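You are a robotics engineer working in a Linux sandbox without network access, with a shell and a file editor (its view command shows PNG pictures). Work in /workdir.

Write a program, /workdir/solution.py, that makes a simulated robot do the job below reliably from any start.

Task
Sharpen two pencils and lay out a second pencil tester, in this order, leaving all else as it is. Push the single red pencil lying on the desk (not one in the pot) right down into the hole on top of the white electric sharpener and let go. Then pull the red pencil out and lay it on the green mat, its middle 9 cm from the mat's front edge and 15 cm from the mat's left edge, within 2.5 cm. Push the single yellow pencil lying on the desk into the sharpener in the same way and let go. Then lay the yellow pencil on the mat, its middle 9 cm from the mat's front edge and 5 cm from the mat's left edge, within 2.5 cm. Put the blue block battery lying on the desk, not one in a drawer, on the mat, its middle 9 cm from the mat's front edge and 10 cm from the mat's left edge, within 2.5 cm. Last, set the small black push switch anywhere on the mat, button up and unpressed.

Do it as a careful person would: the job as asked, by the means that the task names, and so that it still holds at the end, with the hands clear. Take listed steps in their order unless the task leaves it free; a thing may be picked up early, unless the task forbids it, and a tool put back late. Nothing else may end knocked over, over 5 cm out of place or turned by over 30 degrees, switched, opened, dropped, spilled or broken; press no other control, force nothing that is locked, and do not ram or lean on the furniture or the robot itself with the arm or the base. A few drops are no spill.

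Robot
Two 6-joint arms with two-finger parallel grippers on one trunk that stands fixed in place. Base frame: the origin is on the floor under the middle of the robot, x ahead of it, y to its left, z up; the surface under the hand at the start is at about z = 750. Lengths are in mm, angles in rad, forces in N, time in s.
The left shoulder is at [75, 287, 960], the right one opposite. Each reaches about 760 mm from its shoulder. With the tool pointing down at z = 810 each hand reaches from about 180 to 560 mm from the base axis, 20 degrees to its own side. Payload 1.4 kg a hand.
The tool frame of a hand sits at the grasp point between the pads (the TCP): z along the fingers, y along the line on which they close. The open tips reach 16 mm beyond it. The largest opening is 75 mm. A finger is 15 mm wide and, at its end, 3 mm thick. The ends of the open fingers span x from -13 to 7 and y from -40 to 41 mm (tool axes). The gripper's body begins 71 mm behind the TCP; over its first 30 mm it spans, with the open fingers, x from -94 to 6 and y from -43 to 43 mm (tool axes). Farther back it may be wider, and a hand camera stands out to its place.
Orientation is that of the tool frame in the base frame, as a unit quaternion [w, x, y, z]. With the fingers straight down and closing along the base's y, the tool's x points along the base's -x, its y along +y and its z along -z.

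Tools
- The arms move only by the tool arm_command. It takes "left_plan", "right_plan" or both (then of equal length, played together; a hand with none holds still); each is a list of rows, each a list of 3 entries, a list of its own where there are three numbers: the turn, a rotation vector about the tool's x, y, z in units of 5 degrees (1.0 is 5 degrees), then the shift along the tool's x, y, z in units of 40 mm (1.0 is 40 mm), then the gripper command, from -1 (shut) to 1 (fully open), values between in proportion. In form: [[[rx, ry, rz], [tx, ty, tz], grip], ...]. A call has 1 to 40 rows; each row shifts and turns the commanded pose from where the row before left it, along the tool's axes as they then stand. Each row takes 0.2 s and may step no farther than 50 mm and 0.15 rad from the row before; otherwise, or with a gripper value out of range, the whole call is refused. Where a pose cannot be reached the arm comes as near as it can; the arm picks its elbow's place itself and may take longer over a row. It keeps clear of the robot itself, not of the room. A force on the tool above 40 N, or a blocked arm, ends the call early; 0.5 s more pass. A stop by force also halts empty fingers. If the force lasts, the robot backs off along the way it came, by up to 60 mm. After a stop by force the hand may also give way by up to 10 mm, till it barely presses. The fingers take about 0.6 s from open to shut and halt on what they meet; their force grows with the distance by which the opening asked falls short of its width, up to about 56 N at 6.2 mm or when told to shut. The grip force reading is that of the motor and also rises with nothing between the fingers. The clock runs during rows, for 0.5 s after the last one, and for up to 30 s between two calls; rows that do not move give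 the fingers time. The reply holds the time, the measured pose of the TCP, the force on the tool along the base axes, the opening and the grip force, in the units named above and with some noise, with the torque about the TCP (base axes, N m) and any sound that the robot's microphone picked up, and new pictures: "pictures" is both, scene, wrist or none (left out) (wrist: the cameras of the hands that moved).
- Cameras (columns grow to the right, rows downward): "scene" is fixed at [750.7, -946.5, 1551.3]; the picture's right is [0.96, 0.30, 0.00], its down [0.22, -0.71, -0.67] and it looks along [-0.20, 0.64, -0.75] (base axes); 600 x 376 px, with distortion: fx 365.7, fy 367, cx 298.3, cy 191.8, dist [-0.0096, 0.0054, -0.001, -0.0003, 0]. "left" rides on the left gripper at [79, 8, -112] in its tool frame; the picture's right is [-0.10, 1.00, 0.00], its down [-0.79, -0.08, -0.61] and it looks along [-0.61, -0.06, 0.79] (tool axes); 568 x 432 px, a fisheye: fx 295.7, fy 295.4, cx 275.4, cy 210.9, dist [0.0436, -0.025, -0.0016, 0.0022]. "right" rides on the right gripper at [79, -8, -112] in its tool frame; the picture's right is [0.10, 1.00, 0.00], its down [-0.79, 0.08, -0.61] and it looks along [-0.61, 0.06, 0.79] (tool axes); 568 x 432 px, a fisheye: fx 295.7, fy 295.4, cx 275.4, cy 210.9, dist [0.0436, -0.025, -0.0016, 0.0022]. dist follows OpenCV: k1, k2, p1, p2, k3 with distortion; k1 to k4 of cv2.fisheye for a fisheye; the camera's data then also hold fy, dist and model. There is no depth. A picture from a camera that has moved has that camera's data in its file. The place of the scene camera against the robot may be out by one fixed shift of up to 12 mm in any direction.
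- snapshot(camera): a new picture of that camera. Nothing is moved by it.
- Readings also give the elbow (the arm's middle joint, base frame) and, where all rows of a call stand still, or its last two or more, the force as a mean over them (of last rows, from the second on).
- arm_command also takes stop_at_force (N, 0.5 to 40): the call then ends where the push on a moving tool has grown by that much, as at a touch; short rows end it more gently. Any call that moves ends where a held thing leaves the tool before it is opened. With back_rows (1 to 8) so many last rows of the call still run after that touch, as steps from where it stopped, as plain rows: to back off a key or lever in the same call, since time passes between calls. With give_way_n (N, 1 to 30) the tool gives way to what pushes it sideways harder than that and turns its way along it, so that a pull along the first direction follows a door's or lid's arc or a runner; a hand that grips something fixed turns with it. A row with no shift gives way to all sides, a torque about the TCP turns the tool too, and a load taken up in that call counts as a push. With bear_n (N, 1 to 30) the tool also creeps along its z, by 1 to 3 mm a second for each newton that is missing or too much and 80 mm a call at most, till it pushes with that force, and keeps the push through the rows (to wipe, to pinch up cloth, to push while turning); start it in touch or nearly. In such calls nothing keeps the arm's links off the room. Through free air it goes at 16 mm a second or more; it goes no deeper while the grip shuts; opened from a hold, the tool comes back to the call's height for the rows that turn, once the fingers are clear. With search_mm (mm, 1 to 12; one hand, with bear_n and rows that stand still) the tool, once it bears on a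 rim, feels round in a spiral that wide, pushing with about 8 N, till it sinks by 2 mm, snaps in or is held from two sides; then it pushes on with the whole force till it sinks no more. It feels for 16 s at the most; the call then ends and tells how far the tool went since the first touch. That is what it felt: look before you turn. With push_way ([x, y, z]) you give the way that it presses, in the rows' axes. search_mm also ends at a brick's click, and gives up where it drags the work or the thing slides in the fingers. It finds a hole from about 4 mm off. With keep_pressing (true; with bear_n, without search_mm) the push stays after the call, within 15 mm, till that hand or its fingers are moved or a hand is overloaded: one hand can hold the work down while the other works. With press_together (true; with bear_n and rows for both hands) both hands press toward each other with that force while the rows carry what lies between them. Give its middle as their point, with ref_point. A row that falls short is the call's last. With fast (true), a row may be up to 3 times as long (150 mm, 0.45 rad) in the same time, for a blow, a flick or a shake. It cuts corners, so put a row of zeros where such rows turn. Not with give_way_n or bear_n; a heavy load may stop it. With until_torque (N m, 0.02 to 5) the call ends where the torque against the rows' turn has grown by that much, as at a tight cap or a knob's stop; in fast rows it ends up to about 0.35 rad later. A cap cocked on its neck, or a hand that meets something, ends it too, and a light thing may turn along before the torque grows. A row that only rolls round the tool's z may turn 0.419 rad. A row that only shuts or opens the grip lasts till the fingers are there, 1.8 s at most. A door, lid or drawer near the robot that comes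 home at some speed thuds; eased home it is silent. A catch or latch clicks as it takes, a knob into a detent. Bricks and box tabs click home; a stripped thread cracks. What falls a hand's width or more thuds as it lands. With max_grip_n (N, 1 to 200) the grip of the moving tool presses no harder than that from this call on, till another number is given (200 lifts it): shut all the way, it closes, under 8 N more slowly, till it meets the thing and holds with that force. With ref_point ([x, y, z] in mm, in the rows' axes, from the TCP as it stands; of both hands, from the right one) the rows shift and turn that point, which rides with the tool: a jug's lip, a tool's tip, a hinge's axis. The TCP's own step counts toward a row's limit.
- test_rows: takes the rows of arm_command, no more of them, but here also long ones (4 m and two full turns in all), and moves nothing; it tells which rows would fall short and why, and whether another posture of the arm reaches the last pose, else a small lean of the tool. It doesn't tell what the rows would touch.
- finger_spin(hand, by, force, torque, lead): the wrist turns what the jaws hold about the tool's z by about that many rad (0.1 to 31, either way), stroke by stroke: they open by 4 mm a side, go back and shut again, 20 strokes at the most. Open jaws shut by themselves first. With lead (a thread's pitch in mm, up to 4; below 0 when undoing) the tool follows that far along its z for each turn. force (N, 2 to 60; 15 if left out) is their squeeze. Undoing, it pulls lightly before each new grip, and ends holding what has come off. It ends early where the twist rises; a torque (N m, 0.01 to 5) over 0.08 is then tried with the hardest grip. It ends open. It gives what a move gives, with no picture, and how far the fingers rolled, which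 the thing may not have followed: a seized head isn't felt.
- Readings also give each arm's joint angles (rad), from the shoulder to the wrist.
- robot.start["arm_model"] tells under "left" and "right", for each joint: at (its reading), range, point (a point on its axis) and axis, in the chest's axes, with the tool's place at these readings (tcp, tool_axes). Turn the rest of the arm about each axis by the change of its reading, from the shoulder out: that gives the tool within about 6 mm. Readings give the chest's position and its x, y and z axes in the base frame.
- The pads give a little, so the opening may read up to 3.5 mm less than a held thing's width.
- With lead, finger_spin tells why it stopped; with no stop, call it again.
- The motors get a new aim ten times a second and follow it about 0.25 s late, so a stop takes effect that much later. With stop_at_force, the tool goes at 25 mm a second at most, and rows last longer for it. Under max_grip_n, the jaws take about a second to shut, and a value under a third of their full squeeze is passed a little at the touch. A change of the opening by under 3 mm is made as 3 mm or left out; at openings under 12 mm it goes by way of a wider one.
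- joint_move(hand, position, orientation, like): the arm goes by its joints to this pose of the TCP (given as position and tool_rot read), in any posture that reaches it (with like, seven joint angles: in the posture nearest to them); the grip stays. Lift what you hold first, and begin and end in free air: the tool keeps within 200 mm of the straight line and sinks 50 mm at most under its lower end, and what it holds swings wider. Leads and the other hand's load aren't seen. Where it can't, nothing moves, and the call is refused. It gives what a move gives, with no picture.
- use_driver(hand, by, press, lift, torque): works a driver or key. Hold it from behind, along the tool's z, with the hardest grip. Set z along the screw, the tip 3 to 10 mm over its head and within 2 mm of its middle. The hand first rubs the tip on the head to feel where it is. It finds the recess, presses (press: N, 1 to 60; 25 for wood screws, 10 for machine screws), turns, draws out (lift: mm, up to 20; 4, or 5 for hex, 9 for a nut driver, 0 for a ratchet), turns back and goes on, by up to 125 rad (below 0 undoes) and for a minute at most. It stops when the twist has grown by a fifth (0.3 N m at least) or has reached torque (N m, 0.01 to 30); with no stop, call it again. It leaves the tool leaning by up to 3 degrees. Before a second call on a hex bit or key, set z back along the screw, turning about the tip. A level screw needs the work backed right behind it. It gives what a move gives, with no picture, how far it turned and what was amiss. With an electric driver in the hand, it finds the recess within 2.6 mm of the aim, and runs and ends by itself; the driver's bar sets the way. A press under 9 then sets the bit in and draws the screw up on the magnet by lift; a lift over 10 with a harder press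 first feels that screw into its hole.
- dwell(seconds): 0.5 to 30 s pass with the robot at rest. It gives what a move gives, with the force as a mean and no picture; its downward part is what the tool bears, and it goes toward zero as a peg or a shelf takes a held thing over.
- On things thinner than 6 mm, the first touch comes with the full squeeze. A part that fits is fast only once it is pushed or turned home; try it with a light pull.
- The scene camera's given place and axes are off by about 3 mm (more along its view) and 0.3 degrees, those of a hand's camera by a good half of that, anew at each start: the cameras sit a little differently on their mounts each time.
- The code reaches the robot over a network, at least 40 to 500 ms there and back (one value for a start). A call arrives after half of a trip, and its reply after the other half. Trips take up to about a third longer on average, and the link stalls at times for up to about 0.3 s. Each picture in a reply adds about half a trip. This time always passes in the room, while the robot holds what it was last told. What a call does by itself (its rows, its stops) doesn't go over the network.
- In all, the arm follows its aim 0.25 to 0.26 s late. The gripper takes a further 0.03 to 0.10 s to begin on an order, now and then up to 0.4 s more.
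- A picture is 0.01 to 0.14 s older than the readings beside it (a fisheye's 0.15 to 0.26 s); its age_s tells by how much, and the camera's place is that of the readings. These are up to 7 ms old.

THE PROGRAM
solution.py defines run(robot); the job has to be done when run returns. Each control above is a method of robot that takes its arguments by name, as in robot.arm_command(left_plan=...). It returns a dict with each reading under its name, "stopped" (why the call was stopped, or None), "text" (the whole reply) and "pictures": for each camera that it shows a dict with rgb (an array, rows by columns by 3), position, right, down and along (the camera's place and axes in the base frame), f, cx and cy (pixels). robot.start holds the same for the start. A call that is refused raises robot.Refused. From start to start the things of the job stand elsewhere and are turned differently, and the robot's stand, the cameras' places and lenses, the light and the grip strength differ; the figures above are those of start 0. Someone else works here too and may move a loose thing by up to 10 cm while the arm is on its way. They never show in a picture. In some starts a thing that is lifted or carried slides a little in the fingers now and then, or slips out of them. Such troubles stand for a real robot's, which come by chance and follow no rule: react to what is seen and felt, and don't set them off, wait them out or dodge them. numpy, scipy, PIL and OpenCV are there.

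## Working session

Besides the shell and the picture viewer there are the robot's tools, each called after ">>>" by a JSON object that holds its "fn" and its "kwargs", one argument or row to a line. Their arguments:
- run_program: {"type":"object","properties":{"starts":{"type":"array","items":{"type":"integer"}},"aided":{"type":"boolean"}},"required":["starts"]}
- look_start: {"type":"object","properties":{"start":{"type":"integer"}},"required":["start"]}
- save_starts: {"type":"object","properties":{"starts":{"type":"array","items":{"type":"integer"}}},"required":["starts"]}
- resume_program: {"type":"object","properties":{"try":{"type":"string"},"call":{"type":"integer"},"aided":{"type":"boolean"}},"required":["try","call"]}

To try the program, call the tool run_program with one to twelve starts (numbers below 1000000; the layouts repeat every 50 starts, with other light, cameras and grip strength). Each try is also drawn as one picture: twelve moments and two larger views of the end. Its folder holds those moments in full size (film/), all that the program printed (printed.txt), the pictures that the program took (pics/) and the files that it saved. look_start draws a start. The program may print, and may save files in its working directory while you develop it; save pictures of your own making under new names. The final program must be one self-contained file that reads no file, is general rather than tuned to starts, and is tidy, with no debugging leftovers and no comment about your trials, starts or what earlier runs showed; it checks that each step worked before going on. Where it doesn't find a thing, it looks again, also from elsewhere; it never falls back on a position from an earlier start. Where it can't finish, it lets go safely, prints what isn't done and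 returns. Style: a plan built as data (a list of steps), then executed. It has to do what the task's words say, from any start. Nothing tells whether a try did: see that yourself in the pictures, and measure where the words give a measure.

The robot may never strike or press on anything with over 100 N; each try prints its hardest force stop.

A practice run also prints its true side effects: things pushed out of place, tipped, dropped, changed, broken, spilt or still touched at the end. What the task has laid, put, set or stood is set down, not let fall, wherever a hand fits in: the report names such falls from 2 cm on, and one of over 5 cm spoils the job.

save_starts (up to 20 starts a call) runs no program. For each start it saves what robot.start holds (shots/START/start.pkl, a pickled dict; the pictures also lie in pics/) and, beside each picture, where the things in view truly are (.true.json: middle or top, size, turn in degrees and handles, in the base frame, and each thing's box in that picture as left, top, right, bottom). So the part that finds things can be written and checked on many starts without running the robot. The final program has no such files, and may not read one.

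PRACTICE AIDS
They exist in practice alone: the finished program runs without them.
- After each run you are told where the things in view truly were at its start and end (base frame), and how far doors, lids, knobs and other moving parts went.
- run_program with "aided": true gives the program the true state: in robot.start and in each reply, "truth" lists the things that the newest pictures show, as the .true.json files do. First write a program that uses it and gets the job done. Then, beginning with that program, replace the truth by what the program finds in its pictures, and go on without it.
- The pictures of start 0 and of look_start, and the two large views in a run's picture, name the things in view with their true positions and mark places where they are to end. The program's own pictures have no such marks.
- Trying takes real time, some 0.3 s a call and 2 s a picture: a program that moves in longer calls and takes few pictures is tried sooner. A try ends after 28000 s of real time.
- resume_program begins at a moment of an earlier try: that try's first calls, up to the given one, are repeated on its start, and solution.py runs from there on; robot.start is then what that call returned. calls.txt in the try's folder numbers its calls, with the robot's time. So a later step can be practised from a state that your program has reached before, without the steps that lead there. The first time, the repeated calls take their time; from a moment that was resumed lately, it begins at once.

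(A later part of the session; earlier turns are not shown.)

```bash
cd /workdir; cat src/g_job.py
```

```text
# ---------------------------------------------------------------- looking about

SMALL = (BATTERY, SWITCH)
LOOSE = (RED, YELLOW, *SMALL)
# Where the cameras are pointed in a search, and the part of the desk that is searched, in the mat's frame.
SEARCH = [(-100, -50), (-200, -100), (40, 130), (90, -130), (-100, -260), (-130, 170), (-260, 60), (-260, -260),
          (170, 60), (120, -340), (0, 300), (-100, -450)]
SEARCH_AREA = ([-340, -600, -200], [240, 420, 200])


class Lookout:
    """Moves the hands' cameras about and keeps track of where things are."""

    def __init__(self, robot):
        self.robot, self.readings = robot, dict(robot.start)
        self.arms = [Arm(robot, side, self.readings) for side in ("left", "right")]
        self.room, self.last_seen, self.sureness, self.glimpses = None, {}, {}, []

    def travel(self, arm, q):
        """Go to a posture through free air, if need be by way of the arm's home."""
        if arm.slack(q) <= 0:
            raise Trouble("a pose is out of reach")
        way = self.room.way(arm, q)
        if way is None and (detour := self.room.way(arm, arm.home)):
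            arm.follow(detour)
            way = self.room.way(arm, q)
        if way is None:
            raise Trouble(f"the {arm.side} arm has no free way")
        arm.follow(way)

    def park(self, arm):
        if abs(arm.home - arm.joints()).max() > 0.1:
            if self.room.way(arm, arm.home) is None:
                self.travel(self.room.other(arm), self.room.other(arm).home)
            self.travel(arm, arm.home)

    def nearest_free_arm(self, point):
        """The nearer of the arms that hold nothing; the other one is parked."""
        arm = min((a for a in self.arms if not len(a.load)), key=lambda a: np.linalg.norm(a.base - point))
        self.park(self.room.other(arm))
        return arm

    def look(self, arm, picture=None):
        """A picture of the hand's camera; the mat in it keeps the arm's errors known."""
        view = View(picture or self.robot.snapshot(camera=arm.side)["pictures"][arm.side])
        view.pose = arm.true_pose() @ arm.mount
        fit = fit_to_mat(view, self.room.mat, rough=len(arm.sightings) < 2)
        print("      look", len(LOG), arm.side, round(self.readings["time"]), *((difference(view.pose, fit[0])[0].round(1), np.degrees(difference(view.pose, fit[0])[1]).round(1), fit[1][:3].round(1)) if fit else ["no fit"]))  # DEV
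        if fit:
            arm.learn(*fit)
            view.pose = arm.true_pose() @ arm.mount
        log(self, arm, view, fit)  # DEV
        return view

    def views_of(self, arm, target, distance, elevation, avoid=()):
        """Pictures of a point, each from a new side."""
        sides, arm.opening = list(avoid), FULL_OPENING
        for side, q in self.room.viewpoints(arm, target, distance, elevation):
            way = all(abs(np.sin(side - used)) > 0.6 for used in sides) and self.room.way(arm, q)
            if way:
                sides.append(side)
                arm.follow(way)
                yield self.look(arm)

    def survey(self):
        """Find the mat, learn both arms' errors from pictures of it, and find the sharpener."""
        if self.room is None:
            self.find_the_mat()
        corner = self.room.mat[:3, 3]
        for arm in sorted(self.arms, key=lambda a: -np.linalg.norm(a.base - corner)):
            self.park(self.room.other(arm))
            spots = apply(self.room.mat, [[0, -40, 0], [40, -10, 0]] + self.room.dice.normal(size=3) * [15, 15, 0])
            for view in itertools.chain(*(self.views_of(arm, spot, 270, 62) for spot in spots)):
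                if len(arm.sightings) >= 2:
                    self.notice_missing(view, corner)
                if len(arm.sightings) >= 4:
                    break
        if min(len(arm.sightings) for arm in self.arms) < 3:
            raise Trouble("the hands' cameras saw too little of the mat")
        self.find(HOLE)

    def find_the_mat(self):
        at_start = self.readings["time"] == self.robot.start["time"]
        pictures = self.robot.start["pictures"] if at_start else self.robot.snapshot(camera="scene")["pictures"]
        mat = find_mat(View(pictures["scene"]))
        if mat is None:
            for arm in self.arms:
                arm.follow([arm.home])
            raise Trouble("the mat is not in view")
        self.room = Room(mat, self.arms)
        for arm in self.arms:
            self.look(arm, pictures.get(arm.side))

    def notice(self, view, thing, near, reach, share=1.0, twice=False):
        """Look for a thing round a point in a picture and note where it lies; True if it is there.

        That takes this share of its usual score and, if so asked, a second view that agrees.
        """
        def search(point, within):
            ground = DESK_Z if thing is HOLE else self.room.ground(point)
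            return locate(view, thing, pose(self.room.mat[:3, :3], [*point[:2], ground + thing.level]), within)

        score, frame = search(near, reach)
        if score > thing.enough / 2 and self.room.ground(frame[:3, 3]) != self.room.ground(near):
            score, frame = search(frame[:3, 3], 6)
        print("      notice", thing.name, round(score, 2), undo(self.room.mat, frame[:3, 3]).round(1), round(np.degrees(bearing(frame[:3, 0]))), round(cone_evidence(view, thing, frame), 2) if thing.pencil else "")  # DEV
        if score < share * thing.enough or box_distance(undo(self.room.mat, frame[:3, 3]), *SEARCH_AREA) > 0:
            return False
        if (twice or thing is HOLE) and not self.seen_from_elsewhere(thing, view.pose[:3, 3], frame[:3, 3]):
            return False
        old = self.room.places.get(thing)
        still = old is not None and np.linalg.norm(old[:3, 3] - frame[:3, 3]) < 25
        forward = self.sureness.get(thing, 1.0) * (old[:3, 0] @ frame[:3, 0]) if still else 0.0
        if thing.pencil:
            forward += cone_evidence(view, thing, frame)
            if abs(forward) < 0.1:
                return False
            self.sureness[thing] = abs(forward)
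        frame = turned(frame, UP * np.pi * (forward < 0))
        frame = shifted(frame, thing.pencil * CONE / 2 * frame[:3, 0])
        self.room.places[thing] = raised(frame, thing.height / 2 - thing.level)
        if thing is HOLE:
            self.room.hole = frame[:3, 3]
        if thing is self.room.standing:
            self.room.standing = None
        self.last_seen[thing] = frame[:3, 3]
        return True

    def seen_from_elsewhere(self, thing, eye, at):
        """Whether another view put the thing at the same point, as it does not for a lookalike at another height."""
        self.glimpses.append((eye, at))
        self.last_seen[thing] = at
        return any(np.linalg.norm(at - point) < 10 and np.linalg.norm(eye - place) > 80
                   for place, point in self.glimpses)

    def notice_missing(self, view, near):
        for thing in (*LOOSE, HOLE):
            if thing not in self.room.places:
                self.notice(view, thing, near, 230)

    def find(self, thing):
        """A thing's frame; if that is not known, look from one place after another."""
        if thing not in self.room.places and thing is self.room.standing:
            self.notice_standing(thing, self.watch_hole(self.nearest_free_arm(self.find(HOLE)[:3, 3])))
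        spots = [apply(self.room.mat, [x, y, 0]) for x, y in SEARCH]
        if thing in self.last_seen:
            spots = [self.last_seen[thing], *sorted(spots, key=lambda s: np.linalg.norm(s - self.last_seen[thing]))]
        for spot in spots:
            if thing in self.room.places:
                break
            spot = np.r_[spot[:2], DESK_Z + thing.level]
            views = itertools.islice(self.views_of(self.nearest_free_arm(spot), spot, 240, 65), 2)
            if not any(self.notice(view, thing, spot, 230) for view in views):
                if thing in SMALL and spot[0] < self.room.beam_front() + 125:
                    self.search_along_beam(thing, spot[1])
        if thing not in self.room.places:
            raise Trouble(f"the {thing.name} is nowhere to be seen")
        return self.room.places[thing]

    def search_along_beam(self, thing, y):
        """The robot's beam and the desk's edge cut into a thing's look, so a poorer one will do there."""
        spot = np.array([self.room.beam_front(), y, DESK_Z + thing.level])
        for view in itertools.islice(self.views_of(self.nearest_free_arm(spot), spot, 220, 45), 3):
            if any(self.notice(view, thing, spot + [0, along, 0], 32, 0.72, twice=True)
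                   for along in (0, -55, 55, -110, 110)):
                return

    def lose(self, thing, why):
        """Forget where a thing is, so that it is looked for again."""
        self.room.places.pop(thing, None)
        raise Trouble(f"the {thing.name} {why}")

    # -- at the sharpener

    def ring_in(self, view):
        score, frame = locate(view, HOLE, pose(np.eye(3), self.room.hole), 14)
        print("      ring", round(score, 2), undo(self.room.mat, frame[:3, 3]).round(1))  # DEV
        return frame[:3, 3] if score > 0.7 * HOLE.enough else None

    def by_the_hole(self, view):
        """The view, its camera shifted so that it sees the hole just where that is taken to be."""
        ring = self.ring_in(view)
        if ring is not None:
            view.pose = shifted(view.pose, self.room.hole - ring)
        return view

    def watch_hole(self, arm, avoid=()):
        """Pictures of the sharpener from up to two sides, which also give the hole's place anew."""
        views = list(itertools.islice(self.views_of(arm, self.room.hole + 30 * UP, 200, 36, avoid), 2))
        if not views:
            raise Trouble(f"the {arm.side} hand gets no view of the sharpener")
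        rings = [ring for ring in map(self.ring_in, views) if ring is not None]
        if not rings:
            self.lose(HOLE, "is not where it was")
        self.room.hole = np.mean(rings, axis=0)
        return [self.by_the_hole(view) for view in views]

    def in_hole(self, thing):
        """The frame of a pencil that stands right down in the sharpener."""
        return frame_along(-UP, level(0), self.room.hole + (thing.length / 2 - HOLE_DEPTH) * UP)

    def standing_in(self, views, thing, expected):
        """The frame of a pencil in the sharpener, or None; near the bottom, the hole's depth gives its height."""
        seen = triangulate(views, thing.blunt_half(), expected, min(2, len(views)))
        print("      standing", None if seen is None else ((apply(seen, thing.tip) - self.room.hole).round(1), seen[:3, 0].round(2), undo(seen, self.room.hole).round(1)))  # DEV
        if seen is None or np.linalg.norm(undo(seen, self.room.hole)[1:]) > 9:
            return None
        over = apply(seen, thing.tip)[2] - (HOLE_Z - HOLE_DEPTH)
        return shifted(seen, over * seen[:3, 0]) if over < 10 else seen

    def notice_standing(self, thing, views):
        """Note how a pencil stands in the sharpener, if it does."""
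        seen = self.standing_in(views, thing, self.in_hole(thing))
        if seen is not None:
            self.room.places[thing] = seen

    def free_spots(self, near):
        """Points of the mat, in its frame, round which a picture shows nothing but mat; the nearest first."""
        middle = apply(self.room.mat, [60, -170, 0])
        xs, ys = np.arange(0.0, 200), np.arange(-400.0, 0)
        grid = ground_grid(self.room.mat, xs, ys)
        for view in self.views_of(self.nearest_free_arm(middle), middle, 240, 70):
            bare = cv2.morphologyEx(np.uint8(shades(view, grid, 1.0)["bare"] > 0.5), cv2.MORPH_CLOSE, np.ones((4, 4)))
            room = ndimage.distance_transform_edt(np.pad(bare, 1))[1:-1, 1:-1]
            spots = [(xs[i], ys[j]) for i, j in 20 * np.argwhere(room[::20, ::20] > 34)]
            if len(spots) > 3:
                return sorted(spots, key=lambda spot: np.linalg.norm(apply(self.room.mat, [*spot, 0]) - near))
        raise Trouble("no free spot shows on the mat")


# ---------------------------------------------------------------- handling things

NEAR_ENOUGH = 14.0
DOWN_ON_MIDDLE = pose_with(DOWN, FINGERTIP, np.zeros(3))


class Job(Lookout):
    """The steps of the job; each of them goes on from whatever an earlier attempt has left."""

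    def __init__(self, robot):
        super().__init__(robot)
        self.grip = self.spots = self.working_at = None
        self.set_down, self.blocked = set(), 0

    def hand_to(self, arm, tool, waiting):
        """Bring a hand to the pose in which it waits before it goes on to work in the given one."""
        self.working_at = arm, tool
        print("      slack", round(arm.slack(arm.joints_for(tool)), 2), round(arm.slack(arm.joints_for(waiting)), 2), "upright" if tool[2, 2] > -0.6 else "")  # DEV
        self.park(self.room.other(arm))
        self.travel(arm, arm.joints_for(waiting))

    def lying_at(self, thing, x, y, yaw):
        """The frame of a thing that lies at a point of the mat's frame."""
        frame = self.room.mat @ pose(turn(UP * yaw), [x, y, 0])
        return raised(frame, self.room.ground(frame[:3, 3]) - MAT_Z + thing.height / 2)

    def hole_places(self, thing):
        return all_round(self.in_hole(thing))

    def desk_places(self, thing):
        """Free frames in which a thing may be laid for a while."""
        places = [(abs(np.sin(yaw)) + 0.002 * abs(y + 60) + (x < 0), self.lying_at(thing, x, y, yaw))
                  for x, y in ((85, -50), (85, -100), *itertools.product((-95, -150), (-60, 30, -150)))
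                  for yaw in np.radians(np.arange(0, 360, 30))]
        return [(cost, place) for cost, place in places if not crowding(self.room, thing, place, DOWN_ON_MIDDLE)]

    def place_for(self, grip, places):
        return best_place(self.room, grip.thing, grip.arm, grip.hold, within_reach(grip.arm, grip.hold, places))[1]

    # -- taking hold

    def pick_up(self, thing, targets):
        """Take a thing with a grip that serves for one of the targets."""
        for _ in range(4):
            place = self.find(thing)
            grip = choose_grip(self.room, thing, place, targets)
            if self.hemmed_in(thing, grip):
                self.draw_out(thing)
            elif grip is None:
                self.bring_within_reach(thing, targets)
            elif self.take(grip):
                return
        raise Trouble(f"the {thing.name} could not be taken")

    def hemmed_in(self, thing, grip):
        """Whether the robot's beam keeps the hand from taking a small thing squarely and in full view."""
        middle = self.room.places[thing][:3, 3]
        if thing not in SMALL or middle[0] > self.room.beam_front() + 60:
            return False
        if grip is None:
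            return True
        tool = grip.source @ grip.hold
        return abs(tool[2, 1]) > 0.2 or beam_gap(grip.arm, middle, (tool @ grip.arm.mount)[:3, 3]) < 8

    def draw_out(self, thing):
< truncated lines 296-339 >
...     for height, reach in ((LIFT, 20), (thing.height + 9, 10)):
            if height < LIFT:
                arm.glide(backed(tool, height))
            view = self.look(arm)
            if not self.notice(view, thing, self.room.places[thing][:3, 3], reach, 0.8):
                if not self.notice(view, thing, planned[:3, 3], 130):
                    self.lose(thing, "is not where it was")
            if height == LIFT:
                for other in set(LOOSE) - {thing}:
                    self.notice(view, other, planned[:3, 3], 90)
            source = self.room.places[thing] @ np.linalg.inv(planned) @ grip.source
            shift, twist = difference(tool, source @ hold)
            tool = source @ hold
            if (np.linalg.norm(shift) + 50 * np.linalg.norm(twist) > 14
                    or crowding(self.room, thing, source, hold) > crowded + 2):
                arm.glide(backed(grip.source @ hold, LIFT))
                return False
        arm.settle(backed(tool, height), within=(1.5, 1.5, 3))
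        ground = self.room.ground(source[:3, 3])
        if arm.press_down(resting(tool, arm.opening, ground)) > 8:
            self.lose(thing, "is in the fingers' way")
        if abs(tool[2, 1]) > 0.1:
            arm.set_opening(thing.width + 4)
            arm.press_down(resting(tool, arm.opening, ground), (3,))
        self.shut(grip)
        arm.glide(backed(tool, LIFT), step=15)
        self.check_hold()
        return True

    def pull_out(self, grip):
        """Take the pencil that stands in the sharpener, set it upright so that it does not jam, and draw it out."""
        thing, arm, hold, source = grip
        arm.set_opening(thing.width + 2 * PLAY)
        self.hand_to(arm, source @ hold, backed(source @ hold, BACK_OFF))
        seen = self.standing_in([self.look(arm)], thing, source)
        if seen is None:
            self.lose(thing, "does not show in the sharpener")
        print("      own view", difference(source, seen)[0].round(1), np.degrees(difference(source, seen)[1]).round(1))  # DEV
        # One picture gives no depth, but the pencil has to pass through the hole.
        seen = shifted(seen, undo(seen, self.room.hole)[2] * seen[:3, 2])
        tool = seen @ hold
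        if min(arm.slack(arm.joints_for(way)) for way in postures(seen, hold)) < 0.02:
            raise Trouble(f"the {thing.name} cannot be drawn out from this side")
        arm.settle(backed(tool, BACK_OFF), within=(2, 2, 3))
        arm.glide(tool, step=8)
        arm.settle(tool, within=(1.2, 1.2, 3))
        self.shut(grip)
        for height, step in ((6, 4), (HOLE_DEPTH + 4, 6), (LIFT - 4, 12)):
            arm.glide(raised(straightened(seen) @ hold, height), step)
        self.check_hold()
        self.room.standing = None
        return True

    def shut(self, grip):
        del self.room.places[grip.thing]
        self.set_down.discard(grip.thing)
        self.keep(grip)
        grip.arm.set_opening(0)
        print("      shut", grip.arm.width(), self.readings[grip.arm.side + "_finger_force"])  # DEV
        self.check_hold()

    def keep(self, grip):
        self.grip = grip
        points = undo(grip.hold, np.linspace(-grip.thing.tip, grip.thing.tip, 7))
        grip.arm.load = np.c_[points, np.full(7, grip.thing.width / 2 + 2)]

    def load_frame(self):
        return self.grip.arm.true_pose() @ np.linalg.inv(self.grip.hold)

    def holding(self):
        thing, arm = self.grip[:2]
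        return thing.width - 4.5 < arm.width() < thing.width + 5

    def check_hold(self):
        if not self.holding():
            raise Trouble(f"the {self.grip.thing.name} is not in the fingers")

    # -- letting go

    def target_for_load(self, targets):
        """The best of the targets for what the hand holds; if there is none, that is laid on the desk."""
        thing, place = self.grip.thing, self.place_for(self.grip, targets)
        if place is not None:
            return place
        place = self.place_for(self.grip, self.desk_places(thing))
        if place is not None:
            self.put_down([(0.0, place)])
        raise Trouble(f"the {thing.name} has to be taken anew")

    def release(self, play):
        """Open the fingers; only what they held until now counts as set down rather than dropped."""
        thing, arm = self.grip[:2]
        if self.holding():
            self.set_down.add(thing)
        self.last_seen[thing] = self.load_frame()[:3, 3]
        self.grip, arm.load, self.blocked = None, (), 0
        arm.set_opening(max(arm.width(), thing.width) + play)

    def put_down(self, targets):
        """Lower the held thing until it rests, let go, and see where it lies."""
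        thing, arm, hold, _ = self.grip
        place = self.target_for_load(targets)
        tool = resting(place @ hold, thing.width, self.room.ground(place[:3, 3]))
        self.hand_to(arm, tool, backed(tool, LIFT))
        self.look(arm)
        arm.glide(backed(tool, 14), step=15)
        arm.settle(backed(tool, 14), within=(2.5, 2.5, 4))
        self.check_hold()
        if arm.press_down(tool) > 11 + 4 * self.blocked:
            self.blocked += 1
            raise Trouble(f"something is in the way of the {thing.name}")
        self.release(PLAY)
        arm.glide(backed(tool, 20), step=10)
        arm.glide(backed(tool, LIFT))
        arm.set_opening(FULL_OPENING)
        self.room.places[thing] = frame_along(place[:3, 0], UP, place[:3, 3])
        if not self.notice(self.look(arm), thing, place[:3, 3], 40):
            del self.room.places[thing]

    def hold_over_hole(self):
        """Bring the held pencil over the sharpener and measure it there; gives the frame that it has to reach."""
        self.find(HOLE)
        thing, arm, hold, _ = self.grip
        place = self.target_for_load(self.hole_places(thing))
        self.hand_to(arm, place @ hold, raised(place @ hold, LIFT))
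        arm.settle(raised(place @ hold, LIFT), within=(4, 4, 4))
        own, old_hole = self.look(arm), self.room.hole
        views = self.watch_hole(self.room.other(arm), [bearing(own.pose[:3, 3] - old_hole)])
        self.check_hold()
        held = self.load_frame()
        seen = triangulate(views, thing, held)
        seen = triangulate([own, *views], thing, held) if seen is None else seen
        if seen is None:
            raise Trouble(f"the {thing.name} does not show over the sharpener")
        print("      in hand", difference(held, seen)[0].round(1), np.degrees(difference(held, seen)[1]).round(1))  # DEV
        self.keep(self.grip._replace(hold=np.linalg.inv(seen) @ arm.true_pose()))
        return shifted(place, self.room.hole - old_hole)

    def line_up(self, place):
        """Bring the point just over the hole under the other hand's camera; gives the tool's pose at the bottom."""
        thing, arm, hold, _ = self.grip
        error = np.zeros(3)
        for _ in range(3):
            tool = shifted(place @ hold, -error * [1, 1, 0])
            arm.settle(raised(tool, HOLE_DEPTH + 9), undo(hold, thing.tip), within=(1, 1, 2.5), tries=8)
            held = self.load_frame()
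            seen = triangulate([self.by_the_hole(self.look(self.room.other(arm)))], thing, held, sides=1)
            print("      near", (apply(held, thing.tip) - self.room.hole).round(1), None if seen is None else (apply(seen, thing.tip) - self.room.hole).round(1))  # DEV
            if seen is None:
                break
            error = apply(seen, thing.tip) - apply(held, thing.tip)
            if np.linalg.norm(error[:2]) > 4:
                break
            if np.linalg.norm((apply(seen, thing.tip) - self.room.hole)[:2]) < 2.2:
                return tool
        raise Trouble(f"the {thing.name} is not over the hole")

    def insert(self):
        """Push the held pencil down into the hole, let go, and see how it stands."""
        tool = self.line_up(self.hold_over_hole())
        thing, arm, hold, _ = self.grip
        watcher, tip = self.room.other(arm), undo(hold, thing.tip)
        self.room.standing = thing
        for depth in (4, 13):
            arm.glide(raised(tool, HOLE_DEPTH - depth), step=4)
            print("      in", depth, (apply(arm.true_pose(), tip) - self.room.hole).round(1), self.readings[arm.side + "_wrist_force"])  # DEV
        if apply(arm.true_pose(), tip)[2] > HOLE_Z - 7:
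            raise Trouble(f"the {thing.name} has met the hole's rim")
        arm.glide(raised(tool, 10), step=5)
        arm.press_down(tool, (2, 7, 12, 17))
        self.release(2 * PLAY)
        self.back_away(arm)
        self.readings.update(self.robot.dwell(seconds=3))
        self.notice_standing(thing, [self.look(arm), self.by_the_hole(self.look(watcher))])

    def back_away(self, arm):
        """Draw the open fingers back from a standing pencil, swinging round it where the wrist needs that."""
        tool = arm.true_pose()
        ends = [backed(pose_with(turn(UP * swing) @ tool[:3, :3], FINGERTIP, apply(tool, FINGERTIP)), BACK_OFF)
                for swing in (0, 0.2, -0.2)]
        arm.glide(max(ends, key=lambda end: min(arm.slack(arm.joints_for(end)), SAFE_SLACK)), step=10)

    def recover(self):
        """After trouble: forget a load that is gone, and draw the hands out of tight places."""
        if self.working_at:
            self.room.troubled.append(self.working_at)
            self.working_at = None
        if self.grip and not self.holding():
            if upright(self.load_frame()):
                self.room.standing = self.grip.thing
            self.release(PLAY)
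        for arm in self.arms:
            tool = arm.true_pose()
            lowest = min(apply(tool, [FINGERTIP, *(ball[:3] for ball in arm.load)]), key=lambda point: point[2])
            at_hole = self.room.hole is not None and np.linalg.norm((lowest - self.room.hole)[:2]) < 40
            rise = (HOLE_Z + 30 if at_hole else MAT_Z + 50) - lowest[2]
            if len(arm.load):
                if rise > 0:
                    arm.glide(raised(tool, rise), step=8)
            elif arm.opening < FULL_OPENING and at_hole:
                self.back_away(arm)
            elif arm.opening < FULL_OPENING and rise > 0:
                arm.glide(backed(tool, rise), step=10)
        if self.grip:
            self.room.standing = None

    def finish(self):
        """Lay down what is still held and take both hands clear."""
        if self.grip:
            self.put_down(self.desk_places(self.grip.thing))
        for arm in self.arms:
            self.park(arm)

    # -- the steps

    def is_right_down(self, thing):
        place = self.find(thing)
        return upright(place) and apply(place, thing.tip)[2] < HOLE_Z - HOLE_DEPTH + 7

    def sharpen(self, thing):
        if not self.grip:
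            self.find(HOLE)
            if thing in self.set_down and self.is_right_down(thing):
                return
            self.pick_up(thing, self.hole_places(thing))
        self.insert()
        if not self.is_right_down(thing):
            raise Trouble(f"the {thing.name} is not right down in the sharpener")

    def lies_at(self, thing, spot):
        x, y, _ = undo(self.room.mat, self.find(thing)[:3, 3])
        if spot is None:
            return box_distance(np.array([x, y]), [0, -MAT_WIDTH], [MAT_DEPTH, 0]) < -thing.length / 2 - 3
        return np.hypot(x - spot[0], y + spot[1]) < NEAR_ENOUGH

    def mat_places(self, thing, spot):
        """Frames in which a thing may be laid, the neatest being the cheapest."""
        if spot is None:
            if not self.grip:
                self.spots = self.free_spots(self.find(thing)[:3, 3])[:24:3]
            points = [(0.1 * rank, x, y) for rank, (x, y) in enumerate(self.spots)]
        else:
            points = [(0.0, spot[0], -spot[1]), (2.0, spot[0] - 8, -spot[1])]
        yaws = np.radians([0, 12, -12, 22, -22] if thing.pencil else [0, 20, -20, 45, -45, 90])
        return [place for (cost, x, y), yaw, flip in itertools.product(points, yaws, (0, np.pi))
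                for place in leaning(self.lying_at(thing, x, y, yaw + flip),
                                     cost + (6 if thing.pencil else 1) * abs(yaw), 2 + thing.pencil)]

    def lay(self, thing, spot):
        """Lay a thing so far from the mat's front and left edges, or with no spot anywhere on the mat."""
        if thing in self.set_down and self.lies_at(thing, spot):
            return
        targets = self.mat_places(thing, spot)
        if not self.grip:
            self.pick_up(thing, targets)
        self.put_down(targets)
        if not self.lies_at(thing, spot):
            raise Trouble(f"the {thing.name} does not lie where it should")

    def check_layout(self):
        """Look at everything that was laid once more, and put right what is not in its place."""
        laid = [arguments for _, action, *arguments in PLAN if action is Job.lay]
        if not self.grip:
            middle = np.mean([self.last_seen[thing] for thing, _ in laid], axis=0)
            for view in itertools.islice(self.views_of(self.nearest_free_arm(middle), middle, 260, 70), 1):
                for thing, _ in laid:
                    if not self.notice(view, thing, self.last_seen[thing], 25):
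                        self.room.places.pop(thing, None)
        for thing, spot in sorted(laid, key=lambda entry: not (self.grip and entry[0] is self.grip.thing)):
            self.lay(thing, spot)

    def attempt(self, action, *arguments, times=15):
        """Try a step until it works; False if it never does."""
        for _ in range(times):
            try:
                action(self, *arguments)
                return True
            except (Trouble, self.robot.Refused, np.linalg.LinAlgError) as trouble:
                print("Trouble:", trouble)
                print("      where", [f"{f.name}:{f.lineno}" for f in __import__("traceback").extract_tb(trouble.__traceback__)], [np.degrees(a.joints()).round().tolist() for a in self.arms])  # DEV
                if self.room and action is not Job.recover:
                    self.attempt(Job.recover, times=2)
        return False


PLAN = [
    ("look over the desk", Job.survey),
    ("push the red pencil into the sharpener", Job.sharpen, RED),
    ("lay the red pencil on the mat", Job.lay, RED, (90, 150)),
    ("push the yellow pencil into the sharpener", Job.sharpen, YELLOW),
    ("lay the yellow pencil on the mat", Job.lay, YELLOW, (90, 50)),
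    ("put the battery on the mat", Job.lay, BATTERY, (90, 100)),
    ("set the push switch on the mat", Job.lay, SWITCH, None),
    ("check the layout", Job.check_layout),
]


def run(robot):
    job = Job(robot)
    for number, (words, action, *arguments) in enumerate(PLAN):
        if not job.attempt(action, *arguments):
            print("Not done:", "; ".join(step[0] for step in PLAN[number:]))
            break
        print("Done:", words)
    if job.room and not job.attempt(Job.finish, times=3):
        print("Not done: take the hands clear")
```

```bash
cd /workdir; sed -n 294,342p src/g_job.py; cat src/e_room.py src/f_grip.py
```

```text
    def draw_out(self, thing):
        """Pinch a thing from both sides, whichever way it points, and slide it away from the beam."""
        middle, opening = self.room.places.pop(thing)[:3, 3], thing.length + PLAY
        arm, tool = choose_pinch(self.room, middle, opening)
        if arm is None:
            raise Trouble(f"the {thing.name} is too far under the robot's beam")
        arm.set_opening(opening)
        self.hand_to(arm, tool, backed(tool, LIFT))
        self.look(arm)
        arm.glide(backed(tool, thing.height + 12), step=10)
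        arm.settle(backed(tool, thing.height + 12), within=(1.5, 1.5, 3))
        if arm.press_down(tool, (3, 6)) > 8:
            raise Trouble(f"the {thing.name} is in the fingers' way")
        arm.set_opening(0)
        print("      pinch", arm.width())  # DEV
        if arm.width() > 3:
            arm.glide(shifted(arm.true_pose(), AWAY_FROM_BEAM), step=8)
            self.last_seen[thing] = middle + AWAY_FROM_BEAM
        print("      slid", arm.width(), (apply(arm.true_pose(), FINGERTIP) - middle).round(1), self.readings[arm.side + "_wrist_force"])  # DEV
        arm.set_opening(opening)
        arm.glide(backed(arm.true_pose(), LIFT), step=15)

    def bring_within_reach(self, thing, targets):
        """Lay a thing down where a hand can take it on to one of the targets."""
        places = self.desk_places(thing)
        while grip := choose_grip(self.room, thing, self.room.places[thing], places):
            place = self.place_for(grip, places)
            if choose_grip(self.room, thing, place, targets):
                if self.take(grip):
                    self.put_down([(0.0, place)])
                return
            places = [entry for entry in places if entry[1] is not place]
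        self.lose(thing, "is out of both hands' reach")

    def take(self, grip):
        return self.pull_out(grip) if upright(grip.source) else self.take_lying(grip)

    def take_lying(self, grip):
        """Go down to a thing, checking on the way that it is still there; False if it has moved."""
        thing, arm, hold, source = grip
        planned, crowded = self.room.places[thing], crowding(self.room, thing, source, hold)
        tool = source @ hold
        arm.set_opening(thing.width + PLAY)
        self.hand_to(arm, tool, backed(tool, LIFT))
        for height, reach in ((LIFT, 20), (thing.height + 9, 10)):
            if height < LIFT:
                arm.glide(backed(tool, height))
            view = self.look(arm)
# ---------------------------------------------------------------- room to move

# Balls (x, y, z, radius) that cover a finger, y counted from its pad, and the rest of the hand.
FINGER_BALLS = np.array([[2, 0, 9, 8], [-5, -4, -9, 17], [-15, -6, -33, 29], [-3, 16, -55, 16],
                         [-46, 2, -56, 26], [-87, 15, -62, 15]], float)
HAND_BALLS = np.array([[-71, 22, -84, 26], [-71, -22, -84, 26], [-18, 20, -86, 24], [-18, -20, -86, 24],
                       [-44, 0, -125, 42], [40, 0, -114, 15], [84, 0, -121, 24]], float)
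BEAM = ([-80, -425, 790], [162, 425, 860])
MAST_PLACE, MAST_RADIUS = np.array([-45.0, 0.0]), 45.0
# In the mat's frame: the back of the desk with cabinet and lamp, and the glassware on the left.
KEEP_OUT = [([235, -2000, -100], [2000, 2000, 2000]), ([-120, 465, -100], [2000, 2000, 200])]
SAFE_SLACK = 0.1


def arm_balls(arm, q, opening, load, errors):
    """Balls over the hand, its load and the wrist, and balls over the two long links."""
    shoulder, elbow, pitch, wrist = arm.chain(q + errors[:6])[0] + errors[6:9]
    tool = arm.true_pose(q, errors)
    fingers = (FINGER_BALLS + [0, opening / 2, 0, 0])[:, None] * [[1, 1, 1, 1], [1, -1, 1, 1]]
    hand = np.vstack([*fingers, HAND_BALLS, *load])
    outward = unit(np.cross(wrist - pitch, level(arm.sign * q[0] + np.pi / 2)))
    joints = [[*wrist, 45], [*(wrist + 55 * outward), 40], [*pitch, 48]]
    links = [[*(a + part * (b - a)), 48] for a, b in ((shoulder, elbow), (elbow, pitch))
             for part in (0, 0.25, 0.5, 0.75)]
    return np.vstack([np.c_[apply(tool, hand[:, :3]), hand[:, 3]], joints]), np.array(links)


def ball_gap(a, b):
    return (np.linalg.norm(a[:, None, :3] - b[None, :, :3], axis=2) - a[:, None, 3] - b[None, :, 3]).min()


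def sight_gap(eye, target, balls):
    """How far the balls stay from a line of sight."""
    return ball_gap(np.c_[np.linspace(eye, target + 30 * unit(eye - target), 14), np.zeros(14)], balls)


def beam_gap(arm, start, end):
    """How far a line, as this arm's camera places it, stays from the beam that carries the arms."""
    return box_distance(np.linspace(start, end, 30) - arm.errors[6:9], *BEAM).min()


class Room:
    """What an arm has to keep clear of, and ways round it."""

    def __init__(self, mat, arms):
        self.mat, self.arms, self.places = mat, arms, {}
        self.hole = self.standing = None
        self.troubled = []
        self.dice = np.random.default_rng(0)

    def other(self, arm):
        return next(a for a in self.arms if a is not arm)

    def ground(self, point):
        """The height of the mat or desk under a point."""
        x, y, _ = undo(self.mat, point)
        return MAT_Z if 0 < x < MAT_DEPTH and -MAT_WIDTH < y < 0 else DESK_Z

    def beam_front(self):
        """The x of the beam's front, as the cameras place it."""
        return BEAM[1][0] + np.mean([arm.errors[6] for arm in self.arms])

    def balls_of(self, arm):
        """Balls over an arm and what it holds, and over a pencil that stands in the sharpener."""
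        balls = [*arm_balls(arm, arm.joints(), arm.opening, arm.load, arm.errors)]
        if self.standing:
            axis = -self.places[self.standing][:3, 0] if self.standing in self.places else UP
            balls.append(np.c_[self.hole + np.outer(np.arange(10, 120, 20), axis), np.zeros(6)])
        return np.vstack(balls)

    def clearances(self, arm, q, opening, load=(), others=None, floor=None):
        """The gaps between the arm and each other thing; with no floor, fingers may come down to the desk."""
        hand, links = arm_balls(arm, q, opening, load, arm.errors)
        at, radius = hand[:, :3], hand[:, 3]
        gaps = [box_distance(undo(self.mat, at), *box) for box in KEEP_OUT]
        # The robot guards its body by its readings, so the hand has to clear it by those as well.
        for own in (at - arm.errors[6:9], arm_balls(arm, q, opening, load, 0 * arm.errors)[0][:, :3]):
            gaps += [box_distance(own, *BEAM), np.linalg.norm(own[:, :2] - MAST_PLACE, axis=1) - MAST_RADIUS]
        if self.hole is None:
            gaps.append(at[:, 2] - HOLE_Z)
        else:
            out = np.linalg.norm(at[:, :2] - self.hole[:2], axis=1)
            gaps += [box_distance(np.c_[out, at[:, 2]], [-99, 0], [58, HOLE_Z - 40]),
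                     box_distance(np.c_[out, at[:, 2]], [-99, 0], [20, HOLE_Z - 16]) - 16]
        low = at[:, 2] - radius - floor if floor else (at[:, 2] - radius - MAT_Z - 20)[6:]
        apart = np.inf if others is None else ball_gap(np.vstack([hand, links]), others) - 15
        return np.r_[(gaps - radius).min(axis=1), ball_gap(hand[:-3], links[:4]), apart, low.min()]

    def way(self, arm, goal):
        """Joint vectors that lead to the goal through free air, or None."""
        others, start = self.balls_of(self.other(arm)), arm.joints()

        def gaps(q):
            return self.clearances(arm, q, arm.opening, arm.load, others, MAT_Z + 35)

        def free(a, b):
            steps = np.linspace(a, b, int(abs(b - a).max() / 0.08) + 3)[1:]
            return all(np.all(gaps(q) > needed) for q in self.dice.permutation(steps))

        needed = np.minimum(np.minimum(gaps(start), gaps(goal)) - 1.5, 12)
        if gaps(goal)[:-1].min() < 0:
            return None
        if free(start, goal):
            return [goal]
        for spread in np.linspace(0.1, 0.8, 250):
            via = (start + goal) / 2 + spread * self.dice.normal(size=6)
            if arm.slack(via) > SAFE_SLACK and gaps(via).min() > 15 and free(start, via) and free(via, goal):
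                return [via, goal]
        return None

    def viewpoints(self, arm, target, distance, elevation):
        """Bearings and postures from which the hand's camera sees the target above its fingers, the best first."""
        found, now, others = [], arm.joints(), self.balls_of(self.other(arm))
        for side, up, far, roll in itertools.product(
                np.radians(np.arange(0, 360, 15)), np.radians(elevation + np.array([-12, 0, 15])),
                distance * np.array([1, 1.25, 1.55, 1.9]), np.radians(np.arange(0, 360, 45))):
            back = np.cos(up) * level(side) + np.sin(up) * UP
            under = unit(np.cross(back, np.cross(level(side), UP)))
            rotation = np.c_[under, np.cross(-back, under), -back] @ turn(UP * roll) @ turn([0, 0.3, 0])
            eye = target + far * back
            q = arm.rough_joints(pose_with(rotation, arm.mount[:3, 3], eye))
            if arm.slack(q) > 2 * SAFE_SLACK:
                cost = 2 * far / distance + abs(up - np.radians(elevation)) + 0.15 * abs(q - now).max()
                found.append((cost + 0.5 * max(0, 0.5 - arm.slack(q)), side, eye, q))
        for _, side, eye, q in sorted(found, key=lambda entry: entry[0]):
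            if (sight_gap(eye, target, others) > 8 and beam_gap(arm, eye, target) > 12
                    and self.clearances(arm, q, FULL_OPENING, (), others, MAT_Z + 50).min() > 15):
                yield side, q


# ---------------------------------------------------------------- choosing a grip

LIFT, BACK_OFF, PLAY = 75.0, 35.0, 14.0
AWAY_FROM_BEAM = np.array([75.0, 0.0, 0.0])
# How far from its point a pencil may be held, and what that costs.
PENCIL_HOLDS = [(80, 0.0), (68, 0.25), (95, 0.3), (112, 0.65), (45, 8.0), (128, 8.0), (24, 9.0)]


class Grip(NamedTuple):
    """An arm's hold on a thing (the tool's pose in the thing's frame), and the frame that it is taken from."""
    thing: Thing
    arm: Arm
    hold: np.ndarray
    source: np.ndarray


def upright(place):
    return place[2, 0] < -0.7


def backed(tool, by):
    return shifted(tool, -by * tool[:3, 2])


def resting(tool, opening, ground):
    """The tool's pose, raised as far as the corners of its fingertips need to stay above the ground."""
    corners = [FINGERTIP + [x, y * (opening / 2 + 3), 0] for x in (-6, 6) for y in (-1, 1)]
    return raised(tool, max(0, ground - apply(tool, corners)[:, 2].min()))


def straightened(place):
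    """The frame of a pencil in the sharpener, set upright about the middle of its barrel in the bore."""
    pivot = np.array([(HOLE_Z - (HOLE_DEPTH - CONE) / 2 - place[2, 3]) / place[2, 0], 0, 0])
    return pose_with(frame_along(-UP, place[:3, 2], 0)[:3, :3], pivot, apply(place, pivot))


def postures(place, hold):
    """The tool's pose at a place, and the poses by which it comes and goes."""
    tool = place @ hold
    if upright(place):
        straight = straightened(place) @ hold
        return [tool, raised(straight, LIFT), backed(tool, BACK_OFF), raised(straight, LIFT / 2)]
    return [backed(tool, part * LIFT) for part in (0, 1, 1 / 3, 2 / 3)]


def holds(thing, depth):
    """Ways to hold a thing across its width with the fingertips so far past its middle, and their costs."""
    alongs = [(cost, thing.length / 2 - far) for far, cost in PENCIL_HOLDS] if thing.pencil else [(0.0, 0.0)]
    for (cost, along), flip, tilt in itertools.product(alongs, (0, np.pi), np.radians(np.arange(-32, 33, 8))):
        rotation = turn([0, -tilt, 0]) @ turn(UP * flip) @ DOWN
        yield cost + 2 * abs(tilt), pose_with(rotation, FINGERTIP, np.array([along, 0, -depth]))


def leaning(frame, cost, steps):
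    """A lying thing's frame, and the same rolled by up to so many small steps, with their costs."""
    return [(cost + 0.85 * abs(k), turned(frame, [0.12 * k, 0, 0])) for k in range(-steps, steps + 1)]


def loosely(thing, frame):
    """Frames near enough to a lying thing's own for the closing fingers to set it right."""
    return [place for k in range(-2, 3)
            for place in leaning(turned(frame, UP * k * 8 / thing.length), 1.5 * abs(k), 2)]


def all_round(frame):
    """A pencil's frame in every roll about its axis."""
    return [(0.0, turned(frame, [roll, 0, 0])) for roll in np.radians(np.arange(0, 360, 10))]


def crowding(room, thing, place, hold):
    """The cost of a thing and the open fingers round it coming near the other things that lie about."""
    half = (thing.width + PLAY) / 2
    fingers = [[x, way * (half + thick), z] for way in (1, -1) for x in (-8, 0, 8)
               for thick, z in ((0, 16), (3, 16), (5, 8), (8, -2))]
    points = np.vstack([apply(place @ hold, fingers), apply(place, np.linspace(-thing.tip, thing.tip, 20))])
    gap = np.inf
    for other, frame in room.places.items():
        if other not in (thing, HOLE):
            corner = np.array([other.length, other.width, other.height]) / 2
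            gap = min(gap, box_distance(undo(frame, points), -corner, corner).min())
    return 0.8 * max(0, 4 - gap)


def ill_luck(room, arm, tool):
    """The cost of a pose near those that have led to trouble before."""
    gaps = [difference(tool, old) for other, old in room.troubled if other is arm]
    count = sum(np.linalg.norm(shift) < 20 and np.linalg.norm(twist) < 0.13 for shift, twist in gaps)
    return 0.8 * count if count < 3 else np.inf


def within_reach(arm, hold, places):
    """The places that an arm can reach with this hold, the easiest first."""
    found = []
    for cost, place in places:
        if arm.slack(arm.rough_joints(place @ hold)) > SAFE_SLACK:
            slack = min(arm.slack(arm.rough_joints(tool)) for tool in postures(place, hold)[:3])
            if slack > SAFE_SLACK:
                across = upright(place) * max(0, 0.6 + np.sign(arm.base[1]) * (place @ hold)[1, 2])
                found.append((cost + 4 * max(0, 0.5 - slack) + 2 * across, place))
    return sorted(found, key=lambda entry: entry[0])


def best_place(room, thing, arm, hold, places):
    """Of places within reach, the cost and frame of the best one at which the hand has room."""
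    best = np.inf, None
    for cost, place in places:
        if cost >= best[0]:
            break
        cost += crowding(room, thing, place, hold) + ill_luck(room, arm, place @ hold)
        joints = [arm.joints_for(tool) for tool in postures(place, hold)] if cost < best[0] else [None]
        if min(map(arm.slack, joints)) > SAFE_SLACK / 2:
            gap = min(room.clearances(arm, q, thing.width + PLAY).min() for q in joints)
            cost += 0.15 * max(0, 18 - gap)
            if gap > 3 and cost < best[0]:
                best = cost, place
    return best


def choose_grip(room, thing, source, targets):
    """The easiest grip that takes a thing from where it is to one of the targets, or None."""
    sources, depth = (all_round(source), 9.0) if upright(source) else (loosely(thing, source), thing.height / 2)
    options = []
    for arm, (cost, hold) in itertools.product(room.arms, holds(thing, depth)):
        starts = within_reach(arm, hold, sources)
        ends = starts and within_reach(arm, hold, targets)
        if ends:
            options.append((cost + starts[0][0] + ends[0][0], cost, arm, hold, starts, ends))
    least, grip = np.inf, None
    for bound, cost, arm, hold, starts, ends in sorted(options, key=lambda entry: entry[0]):
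        if bound >= least:
            break
        start_cost, start = best_place(room, thing, arm, hold, starts)
        cost += start_cost + best_place(room, thing, arm, hold, ends)[0]
        if cost < least:
            least, grip = cost, Grip(thing, arm, hold, start)
    if grip: print("    grip", thing.name, grip.arm.side, "cost", round(least, 2), "z", grip.hold[:3, 2].round(2), "x", grip.hold[0, 0].round(1), "along", apply(grip.hold, FINGERTIP)[0].round(), np.degrees(grip.arm.joints_for(grip.source @ grip.hold)).round())  # DEV
    return grip


def choose_pinch(room, middle, opening):
    """The arm and the pose, leaning away from the beam, that best bring the open fingers round a point."""
    best = np.inf, None, None
    for arm, tilt, past in itertools.product(room.arms, np.radians([12, 22, 30]), (6, 3, 0)):
        tips = [middle[0] - past, middle[1], DESK_Z]
        tool = resting(pose_with(turn([0, tilt, 0]) @ DOWN, FINGERTIP, tips), opening, DESK_Z)
        joints = [arm.joints_for(way) for way in (tool, backed(tool, LIFT), shifted(tool, AWAY_FROM_BEAM))]
        if min(map(arm.slack, joints)) > SAFE_SLACK:
            gap = min(room.clearances(arm, q, opening, floor=DESK_Z - 25).min() for q in joints)
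            cost = 0.15 * max(0, 10 - gap) - 0.2 * past + tilt + 0.001 * np.linalg.norm(arm.base - middle)
            cost += ill_luck(room, arm, tool)
            if gap > -2 and cost < best[0]:
                best = cost, arm, tool
                print("    pinch", arm.side, np.degrees(tilt).round(), past, round(gap, 1), np.degrees(joints[0]).round())  # DEV
    return best[1:]
```

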